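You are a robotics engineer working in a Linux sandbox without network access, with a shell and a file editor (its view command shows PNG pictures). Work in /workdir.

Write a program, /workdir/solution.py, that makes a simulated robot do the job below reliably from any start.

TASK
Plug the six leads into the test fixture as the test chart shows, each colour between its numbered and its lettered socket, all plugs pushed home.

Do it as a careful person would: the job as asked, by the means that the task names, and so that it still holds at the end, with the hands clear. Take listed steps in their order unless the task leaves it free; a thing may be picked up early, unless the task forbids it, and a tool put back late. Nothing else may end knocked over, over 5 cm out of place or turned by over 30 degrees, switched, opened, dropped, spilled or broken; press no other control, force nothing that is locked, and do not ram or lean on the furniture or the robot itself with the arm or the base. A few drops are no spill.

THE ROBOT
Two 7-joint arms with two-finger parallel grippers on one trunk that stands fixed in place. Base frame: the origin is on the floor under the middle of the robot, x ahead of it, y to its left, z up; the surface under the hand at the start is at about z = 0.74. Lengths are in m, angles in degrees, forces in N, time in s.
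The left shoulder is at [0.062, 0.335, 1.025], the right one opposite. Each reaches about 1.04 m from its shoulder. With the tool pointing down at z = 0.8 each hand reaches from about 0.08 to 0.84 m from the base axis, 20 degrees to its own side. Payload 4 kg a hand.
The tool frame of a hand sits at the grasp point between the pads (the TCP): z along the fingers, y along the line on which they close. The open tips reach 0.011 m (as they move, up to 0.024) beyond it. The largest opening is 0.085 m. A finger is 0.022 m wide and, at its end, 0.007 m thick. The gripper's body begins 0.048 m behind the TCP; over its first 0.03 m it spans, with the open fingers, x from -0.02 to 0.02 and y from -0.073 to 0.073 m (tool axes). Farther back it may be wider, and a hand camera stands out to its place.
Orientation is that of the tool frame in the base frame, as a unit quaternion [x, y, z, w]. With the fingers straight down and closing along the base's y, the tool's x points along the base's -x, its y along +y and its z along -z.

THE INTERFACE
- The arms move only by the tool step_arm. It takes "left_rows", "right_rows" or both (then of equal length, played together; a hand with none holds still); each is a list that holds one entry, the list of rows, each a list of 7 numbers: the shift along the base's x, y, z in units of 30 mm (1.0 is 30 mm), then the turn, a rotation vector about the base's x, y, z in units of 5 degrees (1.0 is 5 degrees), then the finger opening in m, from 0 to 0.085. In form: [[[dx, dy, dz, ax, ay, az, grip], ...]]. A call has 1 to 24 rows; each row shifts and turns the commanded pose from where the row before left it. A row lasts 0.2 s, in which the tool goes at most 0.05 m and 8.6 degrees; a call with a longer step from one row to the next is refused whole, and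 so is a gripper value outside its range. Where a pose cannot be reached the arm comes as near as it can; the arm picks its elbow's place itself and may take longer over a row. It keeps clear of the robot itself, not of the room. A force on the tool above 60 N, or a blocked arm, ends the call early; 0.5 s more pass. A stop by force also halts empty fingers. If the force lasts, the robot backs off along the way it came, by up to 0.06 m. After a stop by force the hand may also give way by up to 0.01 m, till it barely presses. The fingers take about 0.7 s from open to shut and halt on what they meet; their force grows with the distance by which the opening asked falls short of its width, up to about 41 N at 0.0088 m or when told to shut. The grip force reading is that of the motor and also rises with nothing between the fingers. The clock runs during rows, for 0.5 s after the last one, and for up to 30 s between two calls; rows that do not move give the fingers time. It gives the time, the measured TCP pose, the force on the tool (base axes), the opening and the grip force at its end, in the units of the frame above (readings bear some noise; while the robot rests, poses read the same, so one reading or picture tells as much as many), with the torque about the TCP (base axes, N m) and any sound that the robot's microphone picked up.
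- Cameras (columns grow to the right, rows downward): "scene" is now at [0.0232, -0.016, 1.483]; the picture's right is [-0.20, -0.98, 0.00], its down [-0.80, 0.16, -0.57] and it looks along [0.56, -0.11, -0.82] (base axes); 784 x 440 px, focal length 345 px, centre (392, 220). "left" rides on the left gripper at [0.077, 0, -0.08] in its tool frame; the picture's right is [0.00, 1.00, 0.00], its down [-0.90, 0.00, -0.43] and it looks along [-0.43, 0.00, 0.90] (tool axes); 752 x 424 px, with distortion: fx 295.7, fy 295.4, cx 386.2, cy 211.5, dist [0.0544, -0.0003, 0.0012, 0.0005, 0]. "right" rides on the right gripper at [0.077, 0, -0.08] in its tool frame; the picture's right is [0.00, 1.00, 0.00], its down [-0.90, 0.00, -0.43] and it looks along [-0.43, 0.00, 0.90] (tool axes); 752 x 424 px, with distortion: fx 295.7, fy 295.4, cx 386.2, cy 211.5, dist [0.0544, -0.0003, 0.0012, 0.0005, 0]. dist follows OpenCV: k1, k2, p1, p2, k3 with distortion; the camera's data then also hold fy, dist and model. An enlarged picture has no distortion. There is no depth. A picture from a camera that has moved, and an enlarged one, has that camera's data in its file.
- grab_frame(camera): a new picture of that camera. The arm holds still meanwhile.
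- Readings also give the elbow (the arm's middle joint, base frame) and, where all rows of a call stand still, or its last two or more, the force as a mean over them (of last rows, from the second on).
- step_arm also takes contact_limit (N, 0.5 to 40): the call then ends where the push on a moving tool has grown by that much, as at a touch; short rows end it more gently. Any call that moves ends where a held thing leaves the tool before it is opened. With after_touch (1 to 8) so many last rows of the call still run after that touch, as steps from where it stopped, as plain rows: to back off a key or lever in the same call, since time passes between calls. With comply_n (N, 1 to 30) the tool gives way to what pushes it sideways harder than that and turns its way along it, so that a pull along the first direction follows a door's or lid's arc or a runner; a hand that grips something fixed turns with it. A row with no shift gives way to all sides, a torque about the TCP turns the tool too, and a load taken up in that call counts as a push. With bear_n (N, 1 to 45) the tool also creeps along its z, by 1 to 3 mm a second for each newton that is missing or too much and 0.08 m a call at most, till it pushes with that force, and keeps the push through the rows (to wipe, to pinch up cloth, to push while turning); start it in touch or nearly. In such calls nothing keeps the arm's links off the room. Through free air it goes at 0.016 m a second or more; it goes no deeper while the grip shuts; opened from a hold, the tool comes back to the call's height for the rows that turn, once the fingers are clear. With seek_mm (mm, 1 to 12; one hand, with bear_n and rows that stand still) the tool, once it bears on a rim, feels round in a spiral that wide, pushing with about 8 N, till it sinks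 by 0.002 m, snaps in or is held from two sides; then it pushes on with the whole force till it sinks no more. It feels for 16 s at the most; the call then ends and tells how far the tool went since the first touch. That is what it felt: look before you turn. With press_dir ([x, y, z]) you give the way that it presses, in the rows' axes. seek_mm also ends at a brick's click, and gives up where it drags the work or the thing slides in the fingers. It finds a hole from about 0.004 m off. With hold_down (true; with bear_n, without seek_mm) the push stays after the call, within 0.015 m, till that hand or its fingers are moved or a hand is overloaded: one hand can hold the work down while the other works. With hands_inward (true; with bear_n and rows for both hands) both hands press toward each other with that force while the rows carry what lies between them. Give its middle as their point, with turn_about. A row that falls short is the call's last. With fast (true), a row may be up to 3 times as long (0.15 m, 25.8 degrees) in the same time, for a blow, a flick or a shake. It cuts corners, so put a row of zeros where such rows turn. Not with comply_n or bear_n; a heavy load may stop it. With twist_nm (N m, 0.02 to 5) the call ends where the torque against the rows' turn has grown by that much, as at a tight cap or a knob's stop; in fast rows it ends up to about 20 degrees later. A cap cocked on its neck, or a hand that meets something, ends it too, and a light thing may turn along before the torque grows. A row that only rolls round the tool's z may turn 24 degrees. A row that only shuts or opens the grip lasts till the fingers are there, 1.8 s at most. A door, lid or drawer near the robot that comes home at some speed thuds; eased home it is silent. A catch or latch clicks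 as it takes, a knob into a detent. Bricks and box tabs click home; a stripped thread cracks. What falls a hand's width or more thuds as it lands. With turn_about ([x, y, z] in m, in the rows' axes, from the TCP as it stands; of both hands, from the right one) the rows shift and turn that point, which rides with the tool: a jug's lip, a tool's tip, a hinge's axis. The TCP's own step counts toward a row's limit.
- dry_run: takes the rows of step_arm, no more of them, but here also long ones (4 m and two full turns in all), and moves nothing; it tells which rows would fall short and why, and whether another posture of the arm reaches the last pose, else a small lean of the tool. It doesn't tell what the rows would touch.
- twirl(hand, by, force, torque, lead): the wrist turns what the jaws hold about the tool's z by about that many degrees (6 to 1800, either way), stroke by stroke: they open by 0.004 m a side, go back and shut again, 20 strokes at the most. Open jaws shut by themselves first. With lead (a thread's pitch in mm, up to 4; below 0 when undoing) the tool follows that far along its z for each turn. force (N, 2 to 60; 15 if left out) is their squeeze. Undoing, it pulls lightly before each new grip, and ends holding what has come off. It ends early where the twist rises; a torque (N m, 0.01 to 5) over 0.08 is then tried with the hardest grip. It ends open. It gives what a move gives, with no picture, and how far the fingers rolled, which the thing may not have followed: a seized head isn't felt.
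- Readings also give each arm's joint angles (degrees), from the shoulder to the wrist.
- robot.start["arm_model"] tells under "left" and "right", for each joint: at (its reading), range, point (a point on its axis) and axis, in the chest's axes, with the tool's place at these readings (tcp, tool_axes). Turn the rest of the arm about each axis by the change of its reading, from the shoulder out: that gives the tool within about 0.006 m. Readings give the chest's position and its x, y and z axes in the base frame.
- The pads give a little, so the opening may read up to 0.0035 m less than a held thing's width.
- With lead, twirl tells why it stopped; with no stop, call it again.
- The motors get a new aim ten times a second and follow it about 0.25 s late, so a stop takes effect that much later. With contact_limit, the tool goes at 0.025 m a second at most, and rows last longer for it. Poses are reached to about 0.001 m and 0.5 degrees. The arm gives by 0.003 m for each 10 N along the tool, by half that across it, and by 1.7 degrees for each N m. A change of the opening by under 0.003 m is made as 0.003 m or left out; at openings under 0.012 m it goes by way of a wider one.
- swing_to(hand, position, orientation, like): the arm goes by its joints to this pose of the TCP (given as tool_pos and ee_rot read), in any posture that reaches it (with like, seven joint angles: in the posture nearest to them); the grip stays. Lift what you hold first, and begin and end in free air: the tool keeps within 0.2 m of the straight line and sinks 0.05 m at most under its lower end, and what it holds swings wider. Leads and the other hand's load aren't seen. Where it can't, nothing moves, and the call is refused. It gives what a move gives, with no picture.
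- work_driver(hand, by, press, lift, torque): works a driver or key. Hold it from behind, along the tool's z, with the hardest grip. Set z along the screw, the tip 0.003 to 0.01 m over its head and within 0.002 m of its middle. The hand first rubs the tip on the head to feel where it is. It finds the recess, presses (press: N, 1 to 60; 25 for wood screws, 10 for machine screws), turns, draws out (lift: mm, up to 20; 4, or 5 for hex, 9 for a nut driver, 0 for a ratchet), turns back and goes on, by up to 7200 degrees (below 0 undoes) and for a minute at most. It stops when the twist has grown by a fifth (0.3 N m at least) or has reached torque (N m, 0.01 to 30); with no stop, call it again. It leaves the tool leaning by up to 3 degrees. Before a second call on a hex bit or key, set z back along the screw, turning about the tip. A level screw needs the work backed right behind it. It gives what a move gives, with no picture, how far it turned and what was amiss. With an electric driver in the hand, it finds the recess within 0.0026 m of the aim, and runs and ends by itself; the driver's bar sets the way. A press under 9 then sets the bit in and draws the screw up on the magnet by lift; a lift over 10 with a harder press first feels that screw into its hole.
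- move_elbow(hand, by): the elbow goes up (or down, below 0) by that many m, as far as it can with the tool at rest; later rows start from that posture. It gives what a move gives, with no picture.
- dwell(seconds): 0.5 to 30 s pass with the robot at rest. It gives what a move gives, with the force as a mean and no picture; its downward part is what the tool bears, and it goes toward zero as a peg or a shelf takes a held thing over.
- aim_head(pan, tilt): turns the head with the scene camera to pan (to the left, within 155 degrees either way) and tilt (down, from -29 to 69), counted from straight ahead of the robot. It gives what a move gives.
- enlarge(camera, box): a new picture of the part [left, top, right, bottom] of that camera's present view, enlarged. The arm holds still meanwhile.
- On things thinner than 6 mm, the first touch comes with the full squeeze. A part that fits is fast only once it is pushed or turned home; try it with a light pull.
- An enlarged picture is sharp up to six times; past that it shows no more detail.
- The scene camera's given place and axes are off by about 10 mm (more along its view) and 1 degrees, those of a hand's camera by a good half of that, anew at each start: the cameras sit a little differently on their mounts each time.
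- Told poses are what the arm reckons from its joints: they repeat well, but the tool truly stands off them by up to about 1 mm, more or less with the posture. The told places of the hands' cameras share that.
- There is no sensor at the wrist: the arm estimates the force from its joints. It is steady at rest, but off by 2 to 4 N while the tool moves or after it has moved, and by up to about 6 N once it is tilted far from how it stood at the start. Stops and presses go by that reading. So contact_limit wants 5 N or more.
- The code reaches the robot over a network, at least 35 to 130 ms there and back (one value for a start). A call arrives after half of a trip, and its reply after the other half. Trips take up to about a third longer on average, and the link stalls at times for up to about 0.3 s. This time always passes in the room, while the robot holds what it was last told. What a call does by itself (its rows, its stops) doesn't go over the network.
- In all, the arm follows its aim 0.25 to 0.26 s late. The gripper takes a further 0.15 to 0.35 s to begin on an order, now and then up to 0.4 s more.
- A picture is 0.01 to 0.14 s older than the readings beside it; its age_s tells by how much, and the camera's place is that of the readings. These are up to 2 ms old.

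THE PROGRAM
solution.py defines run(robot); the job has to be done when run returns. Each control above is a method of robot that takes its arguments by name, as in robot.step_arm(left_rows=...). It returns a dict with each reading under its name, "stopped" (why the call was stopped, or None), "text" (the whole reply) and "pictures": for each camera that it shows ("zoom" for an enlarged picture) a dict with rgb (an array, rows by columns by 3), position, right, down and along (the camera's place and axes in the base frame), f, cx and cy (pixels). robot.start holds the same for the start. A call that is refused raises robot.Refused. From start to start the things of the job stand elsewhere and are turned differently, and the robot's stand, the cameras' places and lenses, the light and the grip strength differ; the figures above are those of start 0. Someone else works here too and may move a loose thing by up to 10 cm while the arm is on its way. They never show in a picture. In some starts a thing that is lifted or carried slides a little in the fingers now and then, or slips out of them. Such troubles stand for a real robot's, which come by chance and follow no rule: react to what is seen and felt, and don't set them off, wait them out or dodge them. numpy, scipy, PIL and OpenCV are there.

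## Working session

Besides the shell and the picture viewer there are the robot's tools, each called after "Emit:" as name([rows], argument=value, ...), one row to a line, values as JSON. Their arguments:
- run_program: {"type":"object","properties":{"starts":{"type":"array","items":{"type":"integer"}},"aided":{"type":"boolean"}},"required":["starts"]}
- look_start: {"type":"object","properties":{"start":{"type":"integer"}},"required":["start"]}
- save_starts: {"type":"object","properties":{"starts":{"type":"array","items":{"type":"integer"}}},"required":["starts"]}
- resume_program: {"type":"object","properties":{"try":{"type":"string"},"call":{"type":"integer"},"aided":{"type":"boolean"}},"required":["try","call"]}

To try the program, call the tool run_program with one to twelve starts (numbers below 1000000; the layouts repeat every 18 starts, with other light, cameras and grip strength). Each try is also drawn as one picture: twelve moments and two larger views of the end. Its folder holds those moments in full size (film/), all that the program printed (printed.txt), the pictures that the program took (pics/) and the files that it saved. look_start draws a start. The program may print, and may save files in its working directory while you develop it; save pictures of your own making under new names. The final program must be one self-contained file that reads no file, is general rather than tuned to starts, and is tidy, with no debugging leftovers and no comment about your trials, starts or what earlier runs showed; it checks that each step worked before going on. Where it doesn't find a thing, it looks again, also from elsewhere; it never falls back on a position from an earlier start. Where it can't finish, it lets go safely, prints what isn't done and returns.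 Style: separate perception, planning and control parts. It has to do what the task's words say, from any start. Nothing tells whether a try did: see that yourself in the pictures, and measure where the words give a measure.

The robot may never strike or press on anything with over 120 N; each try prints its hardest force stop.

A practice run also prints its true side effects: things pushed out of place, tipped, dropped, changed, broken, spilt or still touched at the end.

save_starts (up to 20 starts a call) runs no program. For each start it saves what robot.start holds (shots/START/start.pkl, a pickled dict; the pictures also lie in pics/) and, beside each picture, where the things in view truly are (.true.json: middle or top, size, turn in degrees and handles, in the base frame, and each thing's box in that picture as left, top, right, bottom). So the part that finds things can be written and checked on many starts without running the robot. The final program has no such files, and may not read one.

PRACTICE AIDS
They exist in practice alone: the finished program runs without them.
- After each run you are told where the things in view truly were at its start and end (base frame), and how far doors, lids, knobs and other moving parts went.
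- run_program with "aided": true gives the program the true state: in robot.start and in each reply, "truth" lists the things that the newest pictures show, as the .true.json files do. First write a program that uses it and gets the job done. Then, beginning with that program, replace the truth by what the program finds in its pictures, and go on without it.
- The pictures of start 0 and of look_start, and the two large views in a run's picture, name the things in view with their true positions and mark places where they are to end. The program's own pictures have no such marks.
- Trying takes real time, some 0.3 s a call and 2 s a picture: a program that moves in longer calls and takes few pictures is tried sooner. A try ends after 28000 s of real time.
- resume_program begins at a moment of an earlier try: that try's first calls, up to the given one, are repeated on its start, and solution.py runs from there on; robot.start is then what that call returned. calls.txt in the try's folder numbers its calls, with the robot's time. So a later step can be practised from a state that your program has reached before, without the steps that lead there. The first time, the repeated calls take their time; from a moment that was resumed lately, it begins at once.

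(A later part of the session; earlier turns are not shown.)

```bash
cd /workdir; cat src/10_model* src/20_camera*
```

```text
"""Plug the six test leads into the fixture as the test chart shows.

The parts, in order: the sizes of things, perception, planning, control, and the job itself.
Lengths are in m and angles in degrees; points are in the robot's base frame unless said otherwise.
"""
from collections import Counter, defaultdict
from contextlib import suppress
from dataclasses import dataclass, replace
from functools import cache, cached_property
from itertools import product

import cv2
import numpy as np
from scipy import ndimage
from scipy.cluster.vq import kmeans2
from scipy.optimize import least_squares, linear_sum_assignment
from scipy.spatial import ConvexHull
from scipy.spatial.transform import Rotation

# ======================================================================================
# Sizes and shapes
# ======================================================================================

COLOURS = ("red", "orange", "yellow", "blue", "white", "black")
TWO_PIN, BARREL = KINDS = ("two-pin", "barrel")
HANDS = ("left", "right")
SIDE = {"left": 1, "right": -1}
UP = np.array([0.0, 0.0, 1.0])

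# The fixture's frame: origin amid the row of sockets, x into the face, y to the left.
NUMBERS, LETTERS = "123456", "ABCDEF"
SOCKET_Y = dict(zip(NUMBERS + LETTERS, np.r_[0.265 - 0.045 * np.arange(6), -0.040 - 0.045 * np.arange(6)]))
PATCHES = np.array([[0.0, 0.9875 * y, -0.0005] for y in SOCKET_Y.values()])  # printed round the sockets
PATCH_SIZE = (0.0296, 0.0254)
PANEL_TINT = np.array([1.0, 1.01, 0.945])
SOCKET_HEIGHT = 0.05
FIXTURE_HALF_WIDTH, FIXTURE_DEPTH, FIXTURE_HEIGHT = 0.31, 0.11, 0.115
ROUGH_BENCH_Z = 0.74

# A plug's frame: origin amid its body, x toward the pins.
BODY_HALF_LENGTH, BODY_HALF_HEIGHT = 0.013, 0.0065
BODY_WIDTH = {TWO_PIN: 0.0194, BARREL: 0.013}
PIN_LENGTH = {TWO_PIN: 0.0105, BARREL: 0.0085}
SLEEVE_END = -0.023
CORD_RADIUS, CORD_LENGTH = 0.002, 0.55
HOME_X, PROUD_X = -0.013, -0.019  # a plug's origin in the fixture's frame: pushed home, and only set in
DROOP = 0.001  # of a plug that is only set in

FINGER_TIP = 0.024  # beyond the TCP, at the narrow openings used here
FINGER_HALF_WIDTH, FINGER_THICKNESS = 0.011, 0.007
WIDE_OPEN = 0.085


def axes(yaw=0.0, pitch=0.0, roll=0.0):
    """The axes of a thing that heads `yaw` to the left, with its nose raised by `pitch`."""
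    return Rotation.from_euler("ZYX", [yaw, -pitch, roll], degrees=True).as_matrix()


def wrap(angle):
    return (angle + 180.0) % 360.0 - 180.0


def bearing(vector):
    return np.degrees(np.arctan2(vector[1], vector[0]))


@dataclass(frozen=True, eq=False)
class Frame:
    """A place with a heading. For a hand: the middle of its finger tips, which point along -z."""
    origin: np.ndarray
    yaw: float = 0.0
    pitch: float = 0.0
    roll: float = 0.0

    @classmethod
    def of(cls, origin, matrix, near_yaw=0.0):
        yaw, nose_down, roll = Rotation.from_matrix(matrix).as_euler("ZYX", degrees=True)
        return cls(np.asarray(origin, float), near_yaw + wrap(yaw - near_yaw), -nose_down, roll)

    @cached_property
    def axes(self):
        return axes(self.yaw, self.pitch, self.roll)

    @property
    def angles(self):
        return np.array([self.yaw, self.pitch, self.roll])

    @property
    def inverse(self):
        return self.relate(Frame(np.zeros(3)))

    def outer(self, points):
        return self.origin + np.asarray(points, float) @ self.axes.T

    def inner(self, points):
        return (np.asarray(points, float) - self.origin) @ self.axes

    def carry(self, other):
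        """The frame `other`, given in this one, as seen from outside."""
        return Frame.of(self.outer(other.origin), self.axes @ other.axes, self.yaw + other.yaw)

    def relate(self, other):
        """The frame `other` as seen from this one."""
        return Frame.of(self.inner(other.origin), self.axes.T @ other.axes)

    def shifted(self, by):
        return replace(self, origin=self.origin + by)


def round_part(*rings, y=0.0):
    """Corner points of a turned part along x, from its (x, radius) rings."""
    turn = np.linspace(0, 2 * np.pi, 24, endpoint=False)
    return np.vstack([np.c_[np.full(24, x), y + r * np.cos(turn), r * np.sin(turn)] for x, r in rings])


def box_part(xs, ys, zs):
    return np.array(list(product(xs, ys, zs)), float)


def bevelled_body():
    half = np.array([BODY_HALF_LENGTH, BODY_WIDTH[TWO_PIN] / 2, BODY_HALF_HEIGHT])
    insets = [(0, 0.0017, 0.0012), (0.0012, 0, 0.0017), (0.0012, 0.0017, 0)]
    return np.vstack([box_part(*np.outer(half - inset, (-1, 1))) for inset in insets])


BODY = {TWO_PIN: bevelled_body(),
        BARREL: round_part((-0.013, 0.0057), (-0.012, 0.0065), (0.012, 0.0065), (0.013, 0.0057))}
PINS = {TWO_PIN: [round_part((0.013, 0.0014), (0.0235, 0.0014), y=y) for y in (-0.0045, 0.0045)],
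        BARREL: [round_part((0.013, 0.0026), (0.0215, 0.0024))]}
SLEEVE = round_part((-0.013, 0.0044), (SLEEVE_END, 0.003))
CORD_STUB = round_part((SLEEVE_END, CORD_RADIUS), (-0.036, CORD_RADIUS))


@dataclass(frozen=True, eq=False)
class Plug:
    colour: str
    kind: str
    frame: Frame
    quality: float = 1.0

    @property
    def name(self):
        return self.colour, self.kind

    @property
    def partner(self):
        """The name of the plug at the lead's other end."""
        return self.colour, KINDS[self.kind == TWO_PIN]

    @property
    def on_edge(self):
        return self.kind == TWO_PIN and 45 < self.frame.roll % 180 < 135


def as_held(plug, pose):
    """A plug in the frame of a hand whose fingers have shut on it, and so have centred and squared it."""
    frame = pose.relate(plug.frame)
    return replace(plug, frame=Frame(frame.origin * (1, 0, 1), 180.0 * round(frame.yaw / 180), frame.pitch, 90.0 * plug.on_edge))


class Setback(Exception):
    """A step did not work out; the text tells what was seen or felt."""


# ======================================================================================
# Perception: pictures
# ======================================================================================

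class View:
    """A picture with its camera, corrected for how the camera really sits on its mount."""

    def __init__(self, picture, mount=np.zeros(6), balance=np.ones(3)):
        told = Rotation.from_matrix(np.array([picture[k] for k in ("right", "down", "along")]).T)
        self.picture, self.balance = picture, balance
        self.centre = picture["position"] + told.apply(mount[:3])
        self.axes = (told * Rotation.from_rotvec(mount[3:])).as_matrix()
        self.focal = np.array([picture["f"], picture.get("fy", picture["f"])])
        self.middle = np.array([picture["cx"], picture["cy"]]) - 0.5
        self.size = np.array(picture["rgb"].shape[1::-1])

    @property
    def rgb(self):
        return np.float32(np.minimum(self.picture["rgb"] * self.balance, 255 * self.balance.min()))

    def project(self, points):
        local = (np.asarray(points, float) - self.centre) @ self.axes
        x, y = (local[..., i] / np.maximum(local[..., 2], 1e-3) for i in (0, 1))
        if "dist" in self.picture:
            k1, k2, p1, p2, k3 = self.picture["dist"]
            r2 = np.minimum(x * x + y * y, 4.0)
            gain = 1 + r2 * (k1 + r2 * (k2 + r2 * k3))
            x, y = (x * gain + 2 * p1 * x * y + p2 * (r2 + 2 * x * x),
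                    y * gain + 2 * p2 * x * y + p1 * (r2 + 2 * y * y))
        return np.stack([x, y], -1) * self.focal + self.middle

    def shows(self, pixels):
        return np.all((pixels >= 0) & (pixels <= self.size - 1), axis=-1)

    def scale_at(self, point):
        """Pixels per m."""
        return self.focal[0] / np.linalg.norm(point - self.centre)

    def cast(self, points, z):
        """Where the lines of sight through these points meet the level z."""
        sight = np.asarray(points) - self.centre
        return self.centre + sight * (z - self.centre[2]) / np.minimum(sight[..., 2:], -1e-3)

    def ground(self, z):
        """What each pixel of an enlarged picture shows of the level z."""
        columns, rows = np.meshgrid(*map(np.arange, self.size))
        slopes = (np.dstack([columns, rows]) - self.middle) / self.focal
        return self.cast(self.centre + self.axes[:, 2] + slopes @ self.axes[:, :2].T, z)


class Sheet:
    """A grid on a frame's xy plane, drawn with x upward and y to the left."""

    def __init__(self, frame, x_range, y_range, step):
        self.frame, self.step = frame, step
        self.corner = np.array([y_range[1], x_range[1]])
        self.shape = tuple(int(round((high - low) / step)) + 1 for low, high in (x_range, y_range))

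    @classmethod
    def square(cls, frame, half, step):
        return cls(frame, (-half, half), (-half, half), step)

    def point(self, cells):
        """The place of (column, row)."""
        y, x = np.moveaxis(self.corner - np.asarray(cells) * self.step, -1, 0)
        return self.frame.outer(np.stack([x, y, np.zeros_like(x)], -1))

    def cell(self, points):
        return (self.corner - self.frame.inner(points)[..., 1::-1]) / self.step

    def points(self):
        return self.point(np.stack(np.meshgrid(np.arange(self.shape[1]), np.arange(self.shape[0])), -1))

    def paint(self, view):
        """The view's picture laid onto the grid, and which cells it covers."""
        pixels = view.project(self.points())
        return look_up(view.rgb, pixels), view.shows(pixels)


def look_up(image, pixels):
    """The image's values at a two-dimensional array of (column, row)."""
    return cv2.remap(image, pixels.astype(np.float32), None, cv2.INTER_LINEAR, borderMode=cv2.BORDER_REPLICATE)


def ramp(value, zero, one):
    return np.clip((value - zero) / (one - zero), 0.0, 1.0)


def blobs(mask):
    """(left, top, width, height, area, column, row) of each connected part of a mask."""
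    _, _, stats, middles = cv2.connectedComponentsWithStats(mask.astype(np.uint8))
    return np.c_[stats, middles][1:]


def fill_hulls(shape, outlines):
    """A mask of the convex hulls round several sets of (column, row)."""
    mask = np.zeros(shape, np.uint8)
    for cells in outlines:
        hull = cv2.convexHull(np.round(np.clip(cells, -4000, 4000) * 16).astype(np.int32))
        cv2.fillConvexPoly(mask, hull, 1, shift=4)
    return mask


def grow(mask, cells):
    return cv2.dilate(mask.astype(np.uint8), cv2.getStructuringElement(cv2.MORPH_ELLIPSE, (2 * cells + 1,) * 2))


# ======================================================================================
# Perception: the fixture, and the cameras' mounts
# ======================================================================================

def bench_frame(fixture, height=0.0):
    return fixture.shifted((height - SOCKET_HEIGHT) * UP)


def find_fixture(view):
    """The fixture's frame to a few cm, from its long blue top; None if that is not in view."""
    sheet = Sheet(Frame((ROUGH_BENCH_Z + FIXTURE_HEIGHT) * UP), (0.3, 1.15), (-0.85, 0.85), 0.005)
    rgb, seen = sheet.paint(view)
    blue = (ramp((rgb[..., 2] - rgb[..., :2].max(-1)) / (rgb[..., 2] + 10), 0.05, 0.2) * seen).astype(np.float32)
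    corners = box_part((-FIXTURE_DEPTH / 2, FIXTURE_DEPTH / 2), (-FIXTURE_HALF_WIDTH, FIXTURE_HALF_WIDTH), (0,))
    stencil = Sheet(Frame(np.zeros(3)), (-0.3, 0.3), (-0.36, 0.36), sheet.step)
    best_score, best = 0.4, None
    for yaw in np.arange(-30.0, 30.5, 1.0):
        top = fill_hulls(stencil.shape, [stencil.cell(corners @ axes(yaw).T)])
        score = cv2.filter2D(blue, -1, (2.0 * top - grow(top, 5)) / top.sum(), borderType=cv2.BORDER_CONSTANT)
        _, peak, _, cell = cv2.minMaxLoc(score)
        if peak > best_score:
            middle = Frame(sheet.point(cell), yaw)
            best_score = peak
            best = Frame(middle.outer([-FIXTURE_DEPTH / 2, 0, SOCKET_HEIGHT - FIXTURE_HEIGHT]), yaw)
    return best


def face_sheet(fixture, heights, step):
    """A grid on the fixture's face, upright."""
    return Sheet(replace(fixture, pitch=90.0), heights, (-0.35, 0.35), step)


def find_patches(view, fixture):
    """{index: pixel} of the dark patches round the sockets, given roughly where the fixture is."""
    sheet = face_sheet(fixture, (-0.06, 0.06), 0.0005)
    rgb, seen = sheet.paint(view)
    grey = cv2.GaussianBlur(rgb.mean(-1), (0, 0), 1.0)
    panel = cv2.morphologyEx(grey, cv2.MORPH_CLOSE, np.ones((1, 101)))
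    dark = ndimage.binary_fill_holes(grey < 0.6 * panel)
    dark = cv2.morphologyEx(dark.astype(np.uint8), cv2.MORPH_OPEN, np.ones((13, 13)))
    cells = []
    for left, top, width, height, area, column, row in blobs(dark):
        sized = np.all(np.abs(np.array([width, height]) * sheet.step / PATCH_SIZE - 1) < 0.22)
        whole = seen[max(int(top) - 3, 0):int(top + height) + 3, max(int(left) - 3, 0):int(left + width) + 3].all()
        if sized and whole and area > 0.85 * width * height:
            cells.append((column, row))
    if len(cells) < 4:
        return {}
    points = sheet.point(cells)
    _, ys, zs = fixture.inner(points).T
    scale, shift = (a.ravel() for a in np.meshgrid(np.arange(0.84, 1.16, 0.005), np.arange(-0.05, 0.05, 0.001)))
    gaps = np.abs((ys.mean() + np.outer(scale, ys - ys.mean()) + shift[:, None])[..., None] - PATCHES[:, 1])
    cost = (np.minimum(gaps.min(-1) / 0.006, 1) ** 2).sum(-1) + (shift / 0.05) ** 2 + ((scale - 1) / 0.2) ** 2
    gaps = gaps[cost.argmin()]
    fitting = (gaps.min(-1) < 0.006) & (np.abs(zs - np.median(zs)) < 0.012)
    return dict(zip(gaps.argmin(-1)[fitting], view.project(points[fitting])))


def calibrate(pictures, fixture, doubt):
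    """The mount of the camera that took these pictures, and the fixture's frame as it sees it.

    `doubt` is how far `fixture` may be off in x, y, z and yaw. Also gives the error left, in pixels.
    """
    spread = np.r_[[0.007] * 3, [0.012] * 3, doubt]

    def unpack(state):
        change = state * spread
        return change[:6], Frame(fixture.origin + change[6:9], fixture.yaw + change[9])

    def errors(state):
        mount, frame = unpack(state)
        return np.concatenate([(View(picture, mount).project(frame.outer(PATCHES[list(found)]))
                                - list(found.values())).ravel() for picture, found in sightings])

    state = np.zeros(10)
    for count in (1, len(pictures), len(pictures)):
        mount, frame = unpack(state)
        depths = (0.0, 0.025, -0.025) if count == 1 else (0.0,)
        sightings = [(picture, max((find_patches(View(picture, mount), frame.shifted(depth * frame.axes[:, 0]))
                                    for depth in depths), key=len)) for picture in pictures[:count]]
        sightings = [(picture, found) for picture, found in sightings if len(found) >= 4]
        if sightings:
            state = least_squares(lambda s: np.r_[errors(s), s], state, loss="soft_l1").x
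    if len(sightings) < 0.6 * len(pictures):
        return (*unpack(state), np.inf)
    return (*unpack(state), np.percentile(np.abs(errors(state)), 85))


def colour_balance(view, fixture):
    """Gains for red, green and blue that give the fixture's face its own warm grey."""
    sheet = Sheet(replace(fixture, pitch=90.0), (0.02, 0.05), (-0.02, 0.02), 0.001)
    panel = np.median(sheet.paint(view)[0].reshape(-1, 3), axis=0) / PANEL_TINT
    return panel.mean() / panel
```

```bash
cd /workdir; cat src/40_leads*
```

```text
# ======================================================================================
# Perception: the leads
# ======================================================================================

MAT = len(COLOURS)  # the share of the bench's green mat follows those of the colours
LYING_DOUBT = np.array([0.003, 0.003, 0.003, 5.0, 4.0, 3.0])
HELD_DOUBT = np.array([0.002, 0.001, 0.002, 0.5, 4.0, 0.01])


def colour_shares(rgb):
    """How surely each pixel has each lead's colour, and how surely it is the mat."""
    vivid = vivid_shares(rgb)
    plain = 1 - vivid.sum(-1).clip(0, 1)
    red, green, blue = np.moveaxis(cv2.GaussianBlur(rgb, (0, 0), 0.7), -1, 0)
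    excess, light = green - 0.6 * red - 0.4 * blue, rgb.mean(-1)
    greenness = excess / (green + 5)
    surely_mat = (plain > 0.9) & (greenness > 0.06) & (light > 20)
    light = light / local_level(light, surely_mat, 75)
    mat = (ramp(greenness / local_level(greenness, surely_mat, 50), 0.38, 0.62) * ramp(blue / (green + 5), 1.05, 1.0)
           * ramp((excess + 2) / (ndimage.maximum_filter(excess * surely_mat, 5) + 2), 0.35, 0.6)
           * ramp(excess / local_level(excess, surely_mat, 30), 0.24, 0.36))  # black sides mirror the mat, but dimly
    bright = ramp(light, 0.95, 1.25)
    return np.float32(np.dstack([vivid, plain[..., None] * np.dstack([(1 - mat) * bright, (1 - mat) * (1 - bright), mat])]))


def local_level(value, mask, percentile):
    """A percentile of the masked values round each pixel."""
    size = tuple(np.array(value.shape[::-1]) // 16 + 1)
    weight, total = (cv2.resize(np.float32(a), size, interpolation=cv2.INTER_AREA) for a in (mask, value * mask))
    if weight.max() <= 0.5:
        return np.full_like(value, max(value.mean(), 0.25))
    nearest = ndimage.distance_transform_edt(weight <= 0.5, return_distances=False, return_indices=True)
    level = ndimage.percentile_filter((total / np.maximum(weight, 0.5))[tuple(nearest)], percentile, 11)
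    return cv2.resize(level, value.shape[::-1])


class Sight:
    """An enlarged view sorted into colours; the fixture and what lies off the mat are left blank."""

    def __init__(self, view, fixture, mat_edge=-np.inf):
        self.view = view
        self.shares = colour_shares(view.rgb)
        bench = bench_frame(fixture)
        x, y, _ = np.moveaxis(bench.inner(view.ground(bench.origin[2])), -1, 0)
        beyond = np.maximum(x - np.where(np.abs(y) < FIXTURE_HALF_WIDTH + 0.02, -0.003, 0.03), mat_edge - x)
        self.blank = beyond > 0
        self.shares[beyond > 0.01] = 0
        self.shares[self.blank, COLOURS.index("white"):] = 0

    def share(self, colour):
        """How well each pixel suits a plug of this colour; glare turns black to white."""
        return self.shares[..., COLOURS.index(colour)] + 0.6 * (colour == "black") * self.shares[..., COLOURS.index("white")]

    def at(self, points):
        pixels = self.view.project(points)
        return look_up(self.shares, pixels) * self.view.shows(pixels)[..., None]


def plug_parts(kind):
    return [BODY[kind], SLEEVE, CORD_STUB]


def silhouette(plug, shape, to_cells, slack):
    """Weights for the inside of a plug's coloured parts and for a band round them; `slack` is 1 mm in cells."""
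    def draw(parts):
        return fill_hulls(shape, [to_cells(plug.frame.outer(part)) for part in parts])

    whole = draw(plug_parts(plug.kind))
    band = grow(whole, 4 * slack) > grow(whole | draw(PINS[plug.kind]), slack)
    return np.float32(1 - grow(1 - whole, slack)), 1.5 * np.float32(band)


def spot_plugs(sight, sheet, colour):
    """The plugs of one colour that may lie on a sheet, each with how well its shape matches."""
    def evidence(grid):
        shares = sight.at(grid.points())
        own = shares[..., COLOURS.index(colour)]
        return own, own - 1.5 * shares[..., MAT]

    bulk = cv2.GaussianBlur(evidence(sheet)[1], (0, 0), 0.003 / sheet.step)
    plugs = []
    for _ in range(6):
        _, peak, _, cell = cv2.minMaxLoc(bulk)
        if peak < 0.2:
            break
        cv2.circle(bulk, cell, int(0.014 / sheet.step), -1, cv2.FILLED)
        spot = Frame(sheet.point(cell))
        stencil, window, shifts = (Sheet.square(spot, half, 0.001) for half in (0.044, 0.058, 0.014))
        own, gain = evidence(window)

        def match(kind, yaw, roll):
            inside, band = silhouette(Plug(colour, kind, Frame(spot.origin, yaw, 0.0, roll)), stencil.shape,
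                                      lambda points: stencil.cell(sight.view.cast(points, spot.origin[2])), 1)
            score = cv2.matchTemplate(gain, inside, cv2.TM_CCORR) - cv2.matchTemplate(own, band, cv2.TM_CCORR)
            _, best, _, shift = cv2.minMaxLoc(score / inside.sum())
            return Plug(colour, kind, Frame(shifts.point(shift), yaw), best - 0.1 * bool(roll))

        plugs += [max((match(kind, yaw, roll) for yaw in np.arange(-180.0, 180.0, 7.5)), key=lambda plug: plug.quality)
                  for kind, roll in ((BARREL, 0.0), (TWO_PIN, 0.0), (TWO_PIN, 90.0))]
    return plugs


def surface_patches(kind, count=160):
    """Points spread over a plug's coloured parts, and for each its outward normal times the area that it stands for."""
    hulls = [ConvexHull(part) for part in plug_parts(kind)]
    corners = np.vstack([hull.points[hull.simplices] for hull in hulls])
    normals = np.vstack([hull.equations[:, :3] for hull in hulls])
    areas = np.linalg.norm(np.cross(*np.moveaxis(corners[:, 1:] - corners[:, :1], 1, 0)), axis=1) / 2
    random = np.random.default_rng(0)
    faces = random.choice(len(areas), 60 * count, p=areas / areas.sum())
    dots = np.c_[np.einsum("nc,nck->nk", random.dirichlet(np.ones(3), len(faces)), corners[faces]), 0.004 * normals[faces]]
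    patches, members = kmeans2(dots, dots[:count], minit="matrix")
    return patches[:, :3], patches[:, 3:] / 0.004 * np.bincount(members)[:, None] * areas.sum() / len(dots)


SURFACE = {kind: surface_patches(kind) for kind in KINDS}


def search_plug(sights, plug, bench_z):
    """The plug turned any way up, and moved a little, so that it covers the most of its colour in all sights."""
    points, areas = SURFACE[plug.kind]
    corners = np.vstack([BODY[plug.kind], SLEEVE, *PINS[plug.kind]])
    pins = np.vstack([pin.mean(0) + box_part((0.0, 0.0015, 0.003), (0,), (0,)) for pin in PINS[plug.kind]])

    def placed(states):
        turns = Rotation.from_euler("ZYX", states[:, 3:] * (1, -1, 1), degrees=True).as_matrix()
        return np.c_[states[:, :2], bench_z - (turns[:, 2] @ corners.T).min(1) + states[:, 2].clip(0)], turns

    def worth(states, blur):
        origins, turns = placed(states)
        total = -1000 * states[:, 2].clip(0) - 0.1 * np.abs(states[:, 4:]).sum(1)
        for sight in sights:
            def shown(image, dots):
                image = cv2.GaussianBlur(image, (0, 0), blur * sight.view.scale_at(plug.frame.origin))
                return look_up(image, sight.view.project(origins[:, None] + dots @ turns.transpose(0, 2, 1)))

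            toward = sight.view.centre - plug.frame.origin
            facing = 1e6 * (toward / np.linalg.norm(toward) @ turns @ areas.T).clip(0)
            total += (facing * shown(sight.share(plug.colour) - 1.5 * sight.shares[..., MAT], points)).sum(1) / len(sights)
            total -= 40 * shown(sight.shares[..., MAT], pins).mean(1) / len(sights)
        return total

    random = np.random.default_rng(0)
    spread = np.array([0.006, 0.006, 0.006, 40.0, 25.0, 45.0 * (plug.kind == TWO_PIN)])
    states = np.r_[plug.frame.origin[:2], np.zeros(4)] + spread * random.normal(size=(4000, 6)) * (1, 1, 1, 9, 1, 1)
    scores = worth(states, 0.0015)
    for kept, step in zip((400, 300, 200, 140, 100, 70, 50, 30, 20, 10, 5, 2, 1), 0.4 * 0.84 ** np.arange(13)):
        changes = step * spread * random.normal(size=(kept, 600 // kept + 5, 6))
        changes[:, 0] = 0
        tries = states[np.argsort(-scores)[:kept], None] + changes
        scores = worth(tries.reshape(-1, 6), 0.003 * step).reshape(kept, -1)
        states, scores = tries[np.arange(kept), scores.argmax(1)], scores.max(1)
    return replace(plug, frame=Frame.of(*(part[0] for part in placed(states))))


def best_ends(plugs, kinds):
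    """The most convincing choice of at most one plug of each kind, no two in the same place."""
    def worth(choice):
        if len(choice) == 2 and np.linalg.norm(choice[0].frame.origin - choice[1].frame.origin) < 0.014:
            return -1.0
        return sum((plug.quality - 0.15) * BODY_WIDTH[plug.kind] for plug in choice)

    options = [[None] + [plug for plug in plugs if plug.kind == kind] for kind in kinds]
    return max(([plug for plug in choice if plug] for choice in product(*options)), key=worth)


def outline(view, plug):
    """Points of a plug that lie on its outline in a view, and the outline's outward normals there."""
    parts = plug_parts(plug.kind) + PINS[plug.kind]
    pixels = [view.project(plug.frame.outer(part)) for part in parts]
    points, normals = [], []
    for index in (0, 1):
        order = cv2.convexHull(np.float32(pixels[index]), returnPoints=False).ravel()
        order = np.r_[order, order[0]]
        sides = np.diff(pixels[index][order], axis=0)
        lengths = np.linalg.norm(sides, axis=1)
        place = np.interp(np.arange(0, lengths.sum() - 1, 3.0), np.r_[0, lengths.cumsum()], np.arange(len(order)))
        side, share = place.astype(int), place[:, None] % 1
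        on_rim = parts[index][order[side]] * (1 - share) + parts[index][order[side + 1]] * share
        others = grow(fill_hulls(view.size[::-1], pixels[:index] + pixels[index + 1:]), 2)
        free = look_up(others, view.project(plug.frame.outer(on_rim))[None])[0] == 0
        points.append(on_rim[free])
        normals.append((sides[:, ::-1] * (1, -1) / lengths[:, None])[side][free])
    return np.vstack(points), np.vstack(normals)


def find_edges(sight, plug, search):
    """Where, near a plug's outline, its colour gives way to the mat: (plug points, normals, pixels)."""
    points, normals = outline(sight.view, plug)
    pixels = sight.view.project(plug.frame.outer(points))
    span = search * sight.view.scale_at(plug.frame.origin)
    offsets = np.arange(-span - 6, span + 3, 0.5)
    probes = pixels[:, None] + offsets[:, None] * normals[:, None]
    shares = look_up(sight.shares, probes)
    rise = ndimage.correlate1d(shares[..., MAT], np.r_[-np.arange(1, 5), 0, np.arange(4, 0, -1)] / 10, mode="nearest")
    behind = ndimage.correlate1d(look_up(sight.share(plug.colour), probes), np.r_[np.ones(12), np.zeros(13)] / 12)
    strength = rise * ramp(behind, 0.1, 0.3) * sight.view.shows(probes) * (np.abs(offsets) <= span)
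    best = (strength - 0.2 * np.abs(offsets) / span).argmax(-1)
    found = strength[np.arange(len(best)), best] > 0.45
    return points[found], normals[found], (pixels + offsets[best, None] * normals)[found]


def fit_plug(sights, plug, doubt):
    """The plug moved so that its outline fits all sights; `doubt` is how far off its place and angles may be."""
    def moved(state):
        change = state[:6] * doubt
        return replace(plug, frame=Frame(plug.frame.outer(change[:3]), *(plug.frame.angles + change[3:])))

    def errors(state):
        frame = moved(state).frame
        gaps = [((pixels - sight.view.project(frame.outer(points))) * normals).sum(-1) - state[6]
                for sight, (points, normals, pixels) in zip(sights, edges)]
        gaps = np.concatenate(gaps)
        return np.r_[0.3 * np.sign(gaps) * np.sqrt(4 * np.log1p(gaps ** 2 / 4)), state]

    state = np.zeros(7)  # the last is how many pixels the colour bleeds past the outline
    for search in (0.006, 0.004, 0.0025, 0.0015, 0.001):
        edges = [find_edges(sight, moved(state), search) for sight in sights]
        state = least_squares(errors, state, max_nfev=15).x
    plug = moved(state)
    return replace(plug, quality=np.mean([max(shape_match(sight, plug), -0.2) for sight in sights]))


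def shape_match(sight, plug, strict=True):
    """Near 1 where a plug's colour fills its silhouette and, if `strict`, no more."""
    slack = round(0.001 * sight.view.scale_at(plug.frame.origin))
    inside, band = silhouette(plug, sight.blank.shape, sight.view.project, slack)
    filled = (inside * (sight.share(plug.colour) - 1.5 * sight.shares[..., MAT])).sum()
    return (filled - strict * (band * sight.shares[..., COLOURS.index(plug.colour)]).sum()) / max(inside.sum(), 1)


def confirm_plug(sight, plug, doubt, tolerance):
    """The plug as a single sight shows it between the fingers; None unless that is about where it is expected."""
    seen = fit_plug([sight], plug, doubt)
    off = np.linalg.norm(np.diff(sight.view.project([seen.frame.origin, plug.frame.origin]), axis=0))
    in_place = off < tolerance * sight.view.scale_at(seen.frame.origin) and shape_match(sight, seen, strict=False) > 0.15
    return seen if in_place else None


def measure_plug(sights, plug, kinds, bench_z):
    """The plug of one of these kinds that close sights show about where `plug` is expected, or None."""
    def worth(found):
        return (found.quality - 8 * np.hypot(*(found.frame.origin - plug.frame.origin)[:2]) + 0.05 * (found.kind == plug.kind)
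                - 0.04 * (np.abs(wrap(2 * found.frame.angles[1:])).max() > 10))

    sheet = Sheet.square(Frame(np.r_[plug.frame.origin[:2], bench_z + BODY_HALF_HEIGHT]), 0.03, 0.001)
    spots = [spot for sight in sights[:2] for spot in spot_plugs(sight, sheet, plug.colour) if spot.kind in kinds]
    if not spots:
        return None
    spot = max(spots, key=worth)
    found = fit_plug(sights, spot, LYING_DOUBT)
    if found.quality < 0.88 or found.kind != plug.kind:
        turned = [fit_plug(sights, search_plug(sights, replace(spot, kind=kind), bench_z), LYING_DOUBT) for kind in kinds]
        found = max(found, *turned, key=worth)
    return settled(found, bench_z) if found.quality > 0.3 else None


def cord_on(sight, plug):
    """Whether another lead's cord lies on the body of a held plug. White and black may be mere glare and shadow."""
    body = 1 - grow(1 - fill_hulls(sight.blank.shape, [sight.view.project(plug.frame.outer(BODY[plug.kind]))]), 6)
    return any((sight.share(colour) * body).sum() > 0.17 * body.sum() for colour in HUES if colour != plug.colour)


def settled(plug, bench_z):
    """A measured plug, taken to lie flat on the bench as far as it does not clearly lie otherwise."""
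    frame = plug.frame
    pitch = frame.pitch * ramp(abs(frame.pitch), 2, 4)
    roll = wrap(2 * frame.roll) / 2
    roll *= ramp(abs(roll), 5, 9) * (plug.kind == TWO_PIN)
    lowest = (np.vstack([BODY[plug.kind], *PINS[plug.kind]]) @ axes(0, pitch, roll)[2]).min()
    gap = frame.origin[2] + lowest - bench_z
    z = bench_z - lowest + gap * ramp(gap, 0.0015, 0.003)
    return replace(plug, frame=Frame(np.r_[frame.origin[:2], z], frame.yaw, pitch, roll))
```

```bash
cd /workdir; cat src/45_bench* src/50_plan* src/57_order*
```

```text
# ======================================================================================
# Perception: what lies round the plugs
# ======================================================================================

def thick_part(mask, cells):
    return cv2.morphologyEx(np.uint8(mask), cv2.MORPH_OPEN, cv2.getStructuringElement(cv2.MORPH_ELLIPSE, (cells, cells)))


@dataclass(frozen=True, eq=False)
class Clutter:
    """What lies near a plug, as a point for each square mm."""
    tops: np.ndarray  # of everything
    solids: np.ndarray  # the tops of other plugs, which do not give way under a finger
    cord: list  # frames along the plug's own cord, which is no part of the rest


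def trace_cord(sights, plug, bench_z):
    """Frames along a plug's cord, 1 cm apart and heading toward the plug, as far as the sights show it."""
    index = COLOURS.index(plug.colour)
    images = [cv2.GaussianBlur(sight.shares[..., index] - 0.5 * sight.shares[..., MAT], (0, 0),
                               0.001 * sight.view.scale_at(plug.frame.origin)) for sight in sights]

    def evidence(points):
        pixels = [sight.view.project(points) for sight in sights]
        return np.mean([look_up(image, at) * sight.view.shows(at) for sight, image, at in zip(sights, images, pixels)], axis=0)

    paths, scores = plug.frame.outer([[[-BODY_HALF_LENGTH, 0, 0], [SLEEVE_END, 0, 0]]]), np.zeros(1)
    swerves = box_part(*[(-0.007, -0.0035, -0.0013, 0.0, 0.0013, 0.0035, 0.007)] * 3)
    for _ in range(13):
        ways = paths[:, -1:] - paths[:, -2:-1] + swerves
        ends = paths[:, -1:] + 0.01 * ways / np.linalg.norm(ways, axis=-1, keepdims=True)
        ends[..., 2] = ends[..., 2].clip(bench_z + CORD_RADIUS)
        totals = scores[:, None] + evidence(ends) + evidence((ends + paths[:, -1:]) / 2) - 12000 * (swerves ** 2).sum(1)
        kept = np.unravel_index(np.argsort(-totals, axis=None)[:200], totals.shape)
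        paths, scores = np.concatenate([paths[kept[0]], ends[kept][:, None]], axis=1), totals[kept]
    path, seen = paths[0], evidence(paths[:1])[0] > 0.4
    frames = []
    for step in range(2, len(path) - 1):
        if not seen[step - 2:step + 1].any():
            break
        way = path[step - 1] - path[step + 1]
        frames += [Frame(path[step], bearing(way), bearing((np.hypot(*way[:2]), way[2])))] * int(seen[step])
    return frames


def find_clutter(sights, plug, bench_z):
    """Whatever lies near a plug, as far as the sights agree on it."""
    sheet = Sheet.square(Frame(np.r_[plug.frame.origin[:2], bench_z]), 0.09, 0.001)
    points, cord = sheet.points(), trace_cord(sights, plug, bench_z)
    beliefs = []  # of each pixel: 0 for the mat, 1 for a thing, between them where it can't be told
    for sight in sights:
        def draw(frames, parts):
            return fill_hulls(sight.blank.shape, [sight.view.project(frame.outer(part)) for frame, part in product(frames, parts)])

        own = draw([plug.frame], [BODY[plug.kind], SLEEVE, *PINS[plug.kind]])
        own |= ((draw([plug.frame], [round_part((SLEEVE_END, 0.004), (-0.04, 0.008))])
                 | draw(cord, [round_part((-0.013, 0.006), (0.013, 0.006))]))
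                & grow(sight.shares[..., COLOURS.index(plug.colour)] > 0.5, 2))
        beliefs.append(np.float32(np.where(sight.blank | grow(own, 3), 0.5, sight.shares[..., MAT] < 0.5)))

    def filled(height):
        pixels = [sight.view.project(points + height * UP) for sight in sights]
        votes = np.array([np.where(sight.view.shows(at), look_up(belief, at), 0.5)
                          for sight, belief, at in zip(sights, beliefs, pixels)])
        return thick_part((votes.min(0) > 0.25) & (votes.mean(0) > 0.74), 3)

    low, solid = filled(CORD_RADIUS), thick_part(filled(BODY_HALF_HEIGHT), 9)
    flat_cords = grow(low > grow(thick_part(low, 11), 2), 1)
    for sight, belief in zip(sights, beliefs):
        belief[look_up(flat_cords, sheet.cell(sight.view.ground(bench_z + CORD_RADIUS))) > 0] *= 0.5
    top = 2 * CORD_RADIUS * low
    for height in np.arange(0.006, 0.062, 0.003):
        top[filled(height) > 0] = height + CORD_RADIUS
    return Clutter((points + top[..., None] * UP)[top > 0], points[solid > 0] + 2 * BODY_HALF_HEIGHT * UP, cord)


def find_mat_edge(sight, fixture):
    """How far toward the robot the mat reaches, as an x of the fixture's frame."""
    sheet = Sheet(bench_frame(fixture), (-0.6, -0.15), (-0.4, 0.4), 0.002)
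    seen = sight.view.shows(sight.view.project(sheet.points()))
    bare = sight.at(sheet.points())[..., MAT].sum(1) <= 0.4 * seen.sum(1)
    return -0.146 - sheet.step * np.r_[bare, True].argmax()


class Layout:
    """Where the wanted plugs lie on the bench, and where there is room."""

    def __init__(self, sights, fixture, mat_edge, wanted):
        self.mat_edge = mat_edge
        self.sheet = Sheet(bench_frame(fixture, BODY_HALF_HEIGHT), (mat_edge - 0.03, 0.03), (-0.56, 0.56), 0.001)
        shares = np.max([sight.at(self.sheet.points()) for sight in sights], axis=0)
        self.taken, self.blank = shares[..., MAT] < 0.6, shares.sum(-1) < 0.3
        self.colours = cv2.GaussianBlur(shares, (0, 0), 1.6)[..., :MAT].argmax(-1)
        self.plugs = {}
        self.add_plugs(sights, wanted)

    def add_plugs(self, sights, wanted):
        known = [plug.frame.origin for plug in self.plugs.values()]
        for colour in {colour for colour, _ in wanted}:
            spotted = [plug for sight in sights for plug in spot_plugs(sight, self.sheet, colour)
                       if all(np.linalg.norm(plug.frame.origin - place) > 0.012 for place in known)]
            for plug in best_ends(spotted, [kind for kind in KINDS if (colour, kind) in wanted]):
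                self.plugs[plug.name] = plug

    def lead(self, colour):
        return self.taken & ~self.blank & (self.colours == COLOURS.index(colour))

    def room_at(self, colour, places):
        """How far each of a table of places is from everything but the lead of this colour."""
        others = thick_part(self.taken > grow(self.lead(colour), 2), 2)
        return look_up(np.float32(ndimage.distance_transform_edt(1 - others) * self.sheet.step), self.sheet.cell(places))

    def bend(self, plug, other_end):
        """Where a plug's cord turns back: the visible part that is furthest from both ends."""
        _, parts, stats, _ = cv2.connectedComponentsWithStats(thick_part(self.lead(plug.colour), 2))
        points = np.vstack([plug.frame.outer([-0.08, 0, 0]), self.sheet.points()[(parts > 0) & (stats[parts, 4] > 150)]])
        lengths = np.linalg.norm(points - plug.frame.origin, axis=1) + np.linalg.norm(points - other_end, axis=1)
        return points[np.argmax(lengths * (lengths < CORD_LENGTH + 0.06))]


EMPTY, PROUD, HOME = "empty", "proud", "home"


def socket_state(view, unused, fixture, socket):
    """Whether a socket holds a plug and how deep, by how it differs from a view of it `unused`."""
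    y, half = SOCKET_Y[socket], 0.007 if socket in NUMBERS else 0.004
    back = Sheet(fixture.shifted(BODY_HALF_HEIGHT * UP), (-0.028, -0.02), (y - 0.005, y + 0.005), 0.001)
    now, before = (back.paint(v)[0] for v in (view, unused))
    if (np.abs(now - before).max(-1) > 0.25 * before.max()).mean() < 0.55:
        return EMPTY
    rims = Sheet(replace(fixture, pitch=90.0), (-0.001, 0.003), (y - half, y + half), 0.0005)
    now, before = (rims.paint(v)[0].mean(-1).ravel() for v in (view, unused))
    return PROUD if np.corrcoef(now, before)[0, 1] > 0.5 and now.mean() < 1.8 * before.mean() else HOME

# ======================================================================================
# Planning: where the arms can go
# ======================================================================================

CAMERA_PLACE = np.array([-0.078, 0.0, 0.103])  # a hand's camera, in the hand's Frame
CAMERA_SIGHT = np.array([0.43, 0.0, -0.903])
PARK_POSTURE = (-32, 15, 0, 100, 0, 65, 140)


def park_pose(hand):
    return Frame(np.array([0.4, 0.55 * SIDE[hand], 0.98]), 70.0 * SIDE[hand])


class Reach:
    """Which poses one arm can take with its elbow up.

    The last joint's stops lie about where the hand heads straight away from the shoulder, so from
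    there a hand can turn nearly all the way round to its own side, but only a little to the other.
    """

    def __init__(self, start, hand):
        model = start["arm_model"][hand]
        shoulder, elbow, wrist = np.array(model["point"])[[1, 3, 5]]
        self.hand, self.side = hand, SIDE[hand]
        self.shoulder = start["chest position"] + shoulder
        self.upper, self.lower = np.linalg.norm(elbow - shoulder), np.linalg.norm(wrist - elbow)
        self.hand_length = np.linalg.norm(model["tcp"] - wrist) + FINGER_TIP

    def span(self, pose):
        return pose.outer(self.hand_length * UP) - self.shoulder

    def wound(self, pose):
        """The same pose, with its yaw counted as this arm would come to it."""
        middle = bearing(self.span(pose)) + 145.0 * self.side
        return replace(pose, yaw=middle + wrap(pose.yaw - middle))

    def allows(self, *poses, spare=0.008):
        return all(self.allows_one(pose, spare) for pose in poses)

    def allows_one(self, pose, spare):
        span = self.span(pose)
        length = np.linalg.norm(span)
        if not 0.3 < length < self.upper + self.lower - spare or span[0] < 0.14:
            return False
        bend = np.degrees(np.arccos((length ** 2 + self.lower ** 2 - self.upper ** 2) / (2 * length * self.lower)))
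        turn = pose.yaw - bearing(span)
        turn += wrap(-bearing(span @ pose.axes) - turn)
        return 4.0 - 0.6 * min(bend, 60.0) <= self.side * turn <= 335.0


def looking_pose(target, distance, yaw, pitch, roll=0.0):
    """The hand pose whose camera looks straight at a target."""
    return Frame(target - axes(yaw, pitch, roll) @ (CAMERA_PLACE + distance * CAMERA_SIGHT), yaw, pitch, roll)


def calibration_poses(reach, fixture):
    """Poses that show the sockets with the hand turned in many ways."""
    poses = []
    for distance, yaw, pitch, roll in [(0.27, 0, 45, 0), (0.22, 35, 35, 0), (0.21, 15, 25, 20), (0.23, 5, 12, 0),
                                       (0.21, 0, 25, -20), (0.22, -25, 35, 0), (0.19, 0, 42, 0)]:
        choices = (looking_pose(fixture.outer([0, reach.side * y, 0]), distance,
                                fixture.yaw + reach.side * yaw, pitch, reach.side * roll)
                   for y in np.arange(0.04, 0.25, 0.02))
        poses += [pose for pose in choices if reach.allows(pose)][:1]
    return poses


def close_look_poses(reach, fixture, target):
    """Poses that show a place on the bench from steeply above and from behind it on both sides."""
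    poses = []
    for offset, pitch in [((-0.05, 0.0, 0.24), 3.0), ((-0.11, 0.06, 0.19), 10.0), ((-0.11, -0.06, 0.19), 10.0)]:
        for back, yaw in product(sorted(np.arange(-0.12, 0.13, 0.02), key=abs), (10.0, 30.0)):
            yaw = fixture.yaw + reach.side * yaw
            camera = target + fixture.axes @ (np.array(offset) + back * np.array([-0.7, 0.7 * reach.side, 0.0]))
            pose = Frame(camera - axes(yaw, pitch + 100 * back) @ CAMERA_PLACE, yaw, pitch + 100 * back)
            if reach.allows(pose):
                poses.append(pose)
                break
    return poses



# ======================================================================================
# Planning: the order of the plugs
# ======================================================================================

STRAIGHT_OUT = 0.05  # how far a seated plug's cord runs straight from the face


def cord_course(ends, seated, bend):
    """How a cord will run, seen from above: as a V with its tip near `bend`. Gives points along each half."""
    roots = ends - np.outer(seated, (STRAIGHT_OUT, 0))
    half = (roots[0] - roots[1]) / 2 + 1e-6
    focus = np.linalg.norm(half)
    arm = max((CORD_LENGTH - STRAIGHT_OUT * sum(seated)) / 2 + BODY_HALF_LENGTH, focus)
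    turn = np.linspace(0, 2 * np.pi, 72, endpoint=False)[:, None]
    tips = roots.mean(0) + (arm * np.cos(turn) * half + np.sqrt(arm ** 2 - focus ** 2) * np.sin(turn) * half[::-1] * (-1, 1)) / focus
    tip = tips[np.argmin(tips[:, 0] if all(seated) else np.linalg.norm(tips - bend, axis=1))]
    return np.array([np.vstack([np.linspace(end, root, 5), np.linspace(root, tip, 30)]) for end, root in zip(ends, roots)])


def least_gap(these, those):
    return np.linalg.norm(these.reshape(-1, 1, 2) - those.reshape(-1, 2), axis=-1).min()


def cover(place, course):
    """How much a cord hinders the fingers at a place; less so near its socket, where it still hangs high."""
    lying = course[course[..., 0] < -0.09]
    return sum(2.0 * ramp(least_gap(place, part), 0.04, 0.012) for part in (course, lying) if part.size)


class Order:
    """Weighs all orders of the loose plugs by how much the cords would cover and drag one another."""

    def __init__(self, planner, layout):
        plugs = layout.plugs
        self.loose = frozenset(plugs)
        self.sockets = {name: planner.seat(name, 0.0).origin[:2] for name in planner.chart}
        self.places = {name: planner.bench.inner(plug.frame.origin)[:2] for name, plug in plugs.items()}
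        self.bends = {name: planner.bench.inner(layout.bend(plug, planner.other_end(plug, layout)))[:2]
                      for name, plug in plugs.items()}
        self.course, self.clash, self.remainder = (cache(part) for part in (self.course, self.clash, self.remainder))

    def course(self, colour, loose):
        """The course of a lead of which the plugs `loose` are still to do."""
        ends = [(colour, kind) for kind in KINDS]
        bend = np.mean([self.bends[name] for name in ends if name in self.bends] or [(0, 0)], axis=0)
        return cord_course(np.array([(self.places if name in loose else self.sockets)[name] for name in ends]),
                           [name not in loose for name in ends], bend)

    def clash(self, name, own_loose, colour, loose):
        """The trouble that plugging in `name` has with the lead of one colour."""
        place, socket, end = self.places[name], self.sockets[name], KINDS.index(name[1])
        cord, course = self.course(name[0], own_loose)[end], self.course(colour, loose)
        others = [self.places[other] for other in loose if other != name]
        travel, anchored = abs(socket[1] - place[1]), len(own_loose) == 1
        partner = name[0], KINDS[1 - end]
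        side = np.sign(self.sockets[partner][1] - socket[1])
        twisted = 0.0 if anchored else ramp((socket[1] - self.places[partner][1]) * side, 0.0, 1.5 * CROSSING)
        if colour == name[0] and anchored:
            return cover(place, course[1 - end]) * ramp((place[1] - self.sockets[partner][1]) * side, 1.5 * CROSSING, 0.0)
        if colour == name[0]:
            return 1.5 * twisted + 5.0 * ramp(np.linalg.norm(socket - others[0]), 0.65 * CORD_LENGTH, 0.85 * CORD_LENGTH)
        crossing = least_gap(cord, course) < 0.008
        trouble = 0.3 * sum((other[1] - place[1]) * (other[1] - socket[1]) < 0 for other in others)
        trouble += 5.0 * crossing * len(others) * travel
        if loose:
            laid_aside = socket + (-0.56 * CORD_LENGTH, 0.08 * side)  # where the partner is to wait
            trouble += 3.0 * twisted ** 2 * ramp(least_gap(laid_aside, course), 0.08, 0.04)
        if len(loose) < 2:
            trouble += cover(place, course) + crossing * (0.06 + travel) * (2 if anchored else 6)
        if not anchored:
            trouble += 2.0 * sum(least_gap(other, cord) < 0.02 for other in others)
        return trouble

    def trouble(self, name, loose=None):
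        """The least trouble with which the loose plugs can be plugged in, beginning with this one."""
        loose = loose or self.loose
        leads = {colour: tuple((colour, kind) for kind in KINDS if (colour, kind) in loose) for colour in COLOURS}
        return sum(self.clash(name, leads[name[0]], *lead) for lead in leads.items()) + self.remainder(loose - {name})

    def remainder(self, loose):
        return min((self.trouble(name, loose) for name in loose), default=0.0)
```

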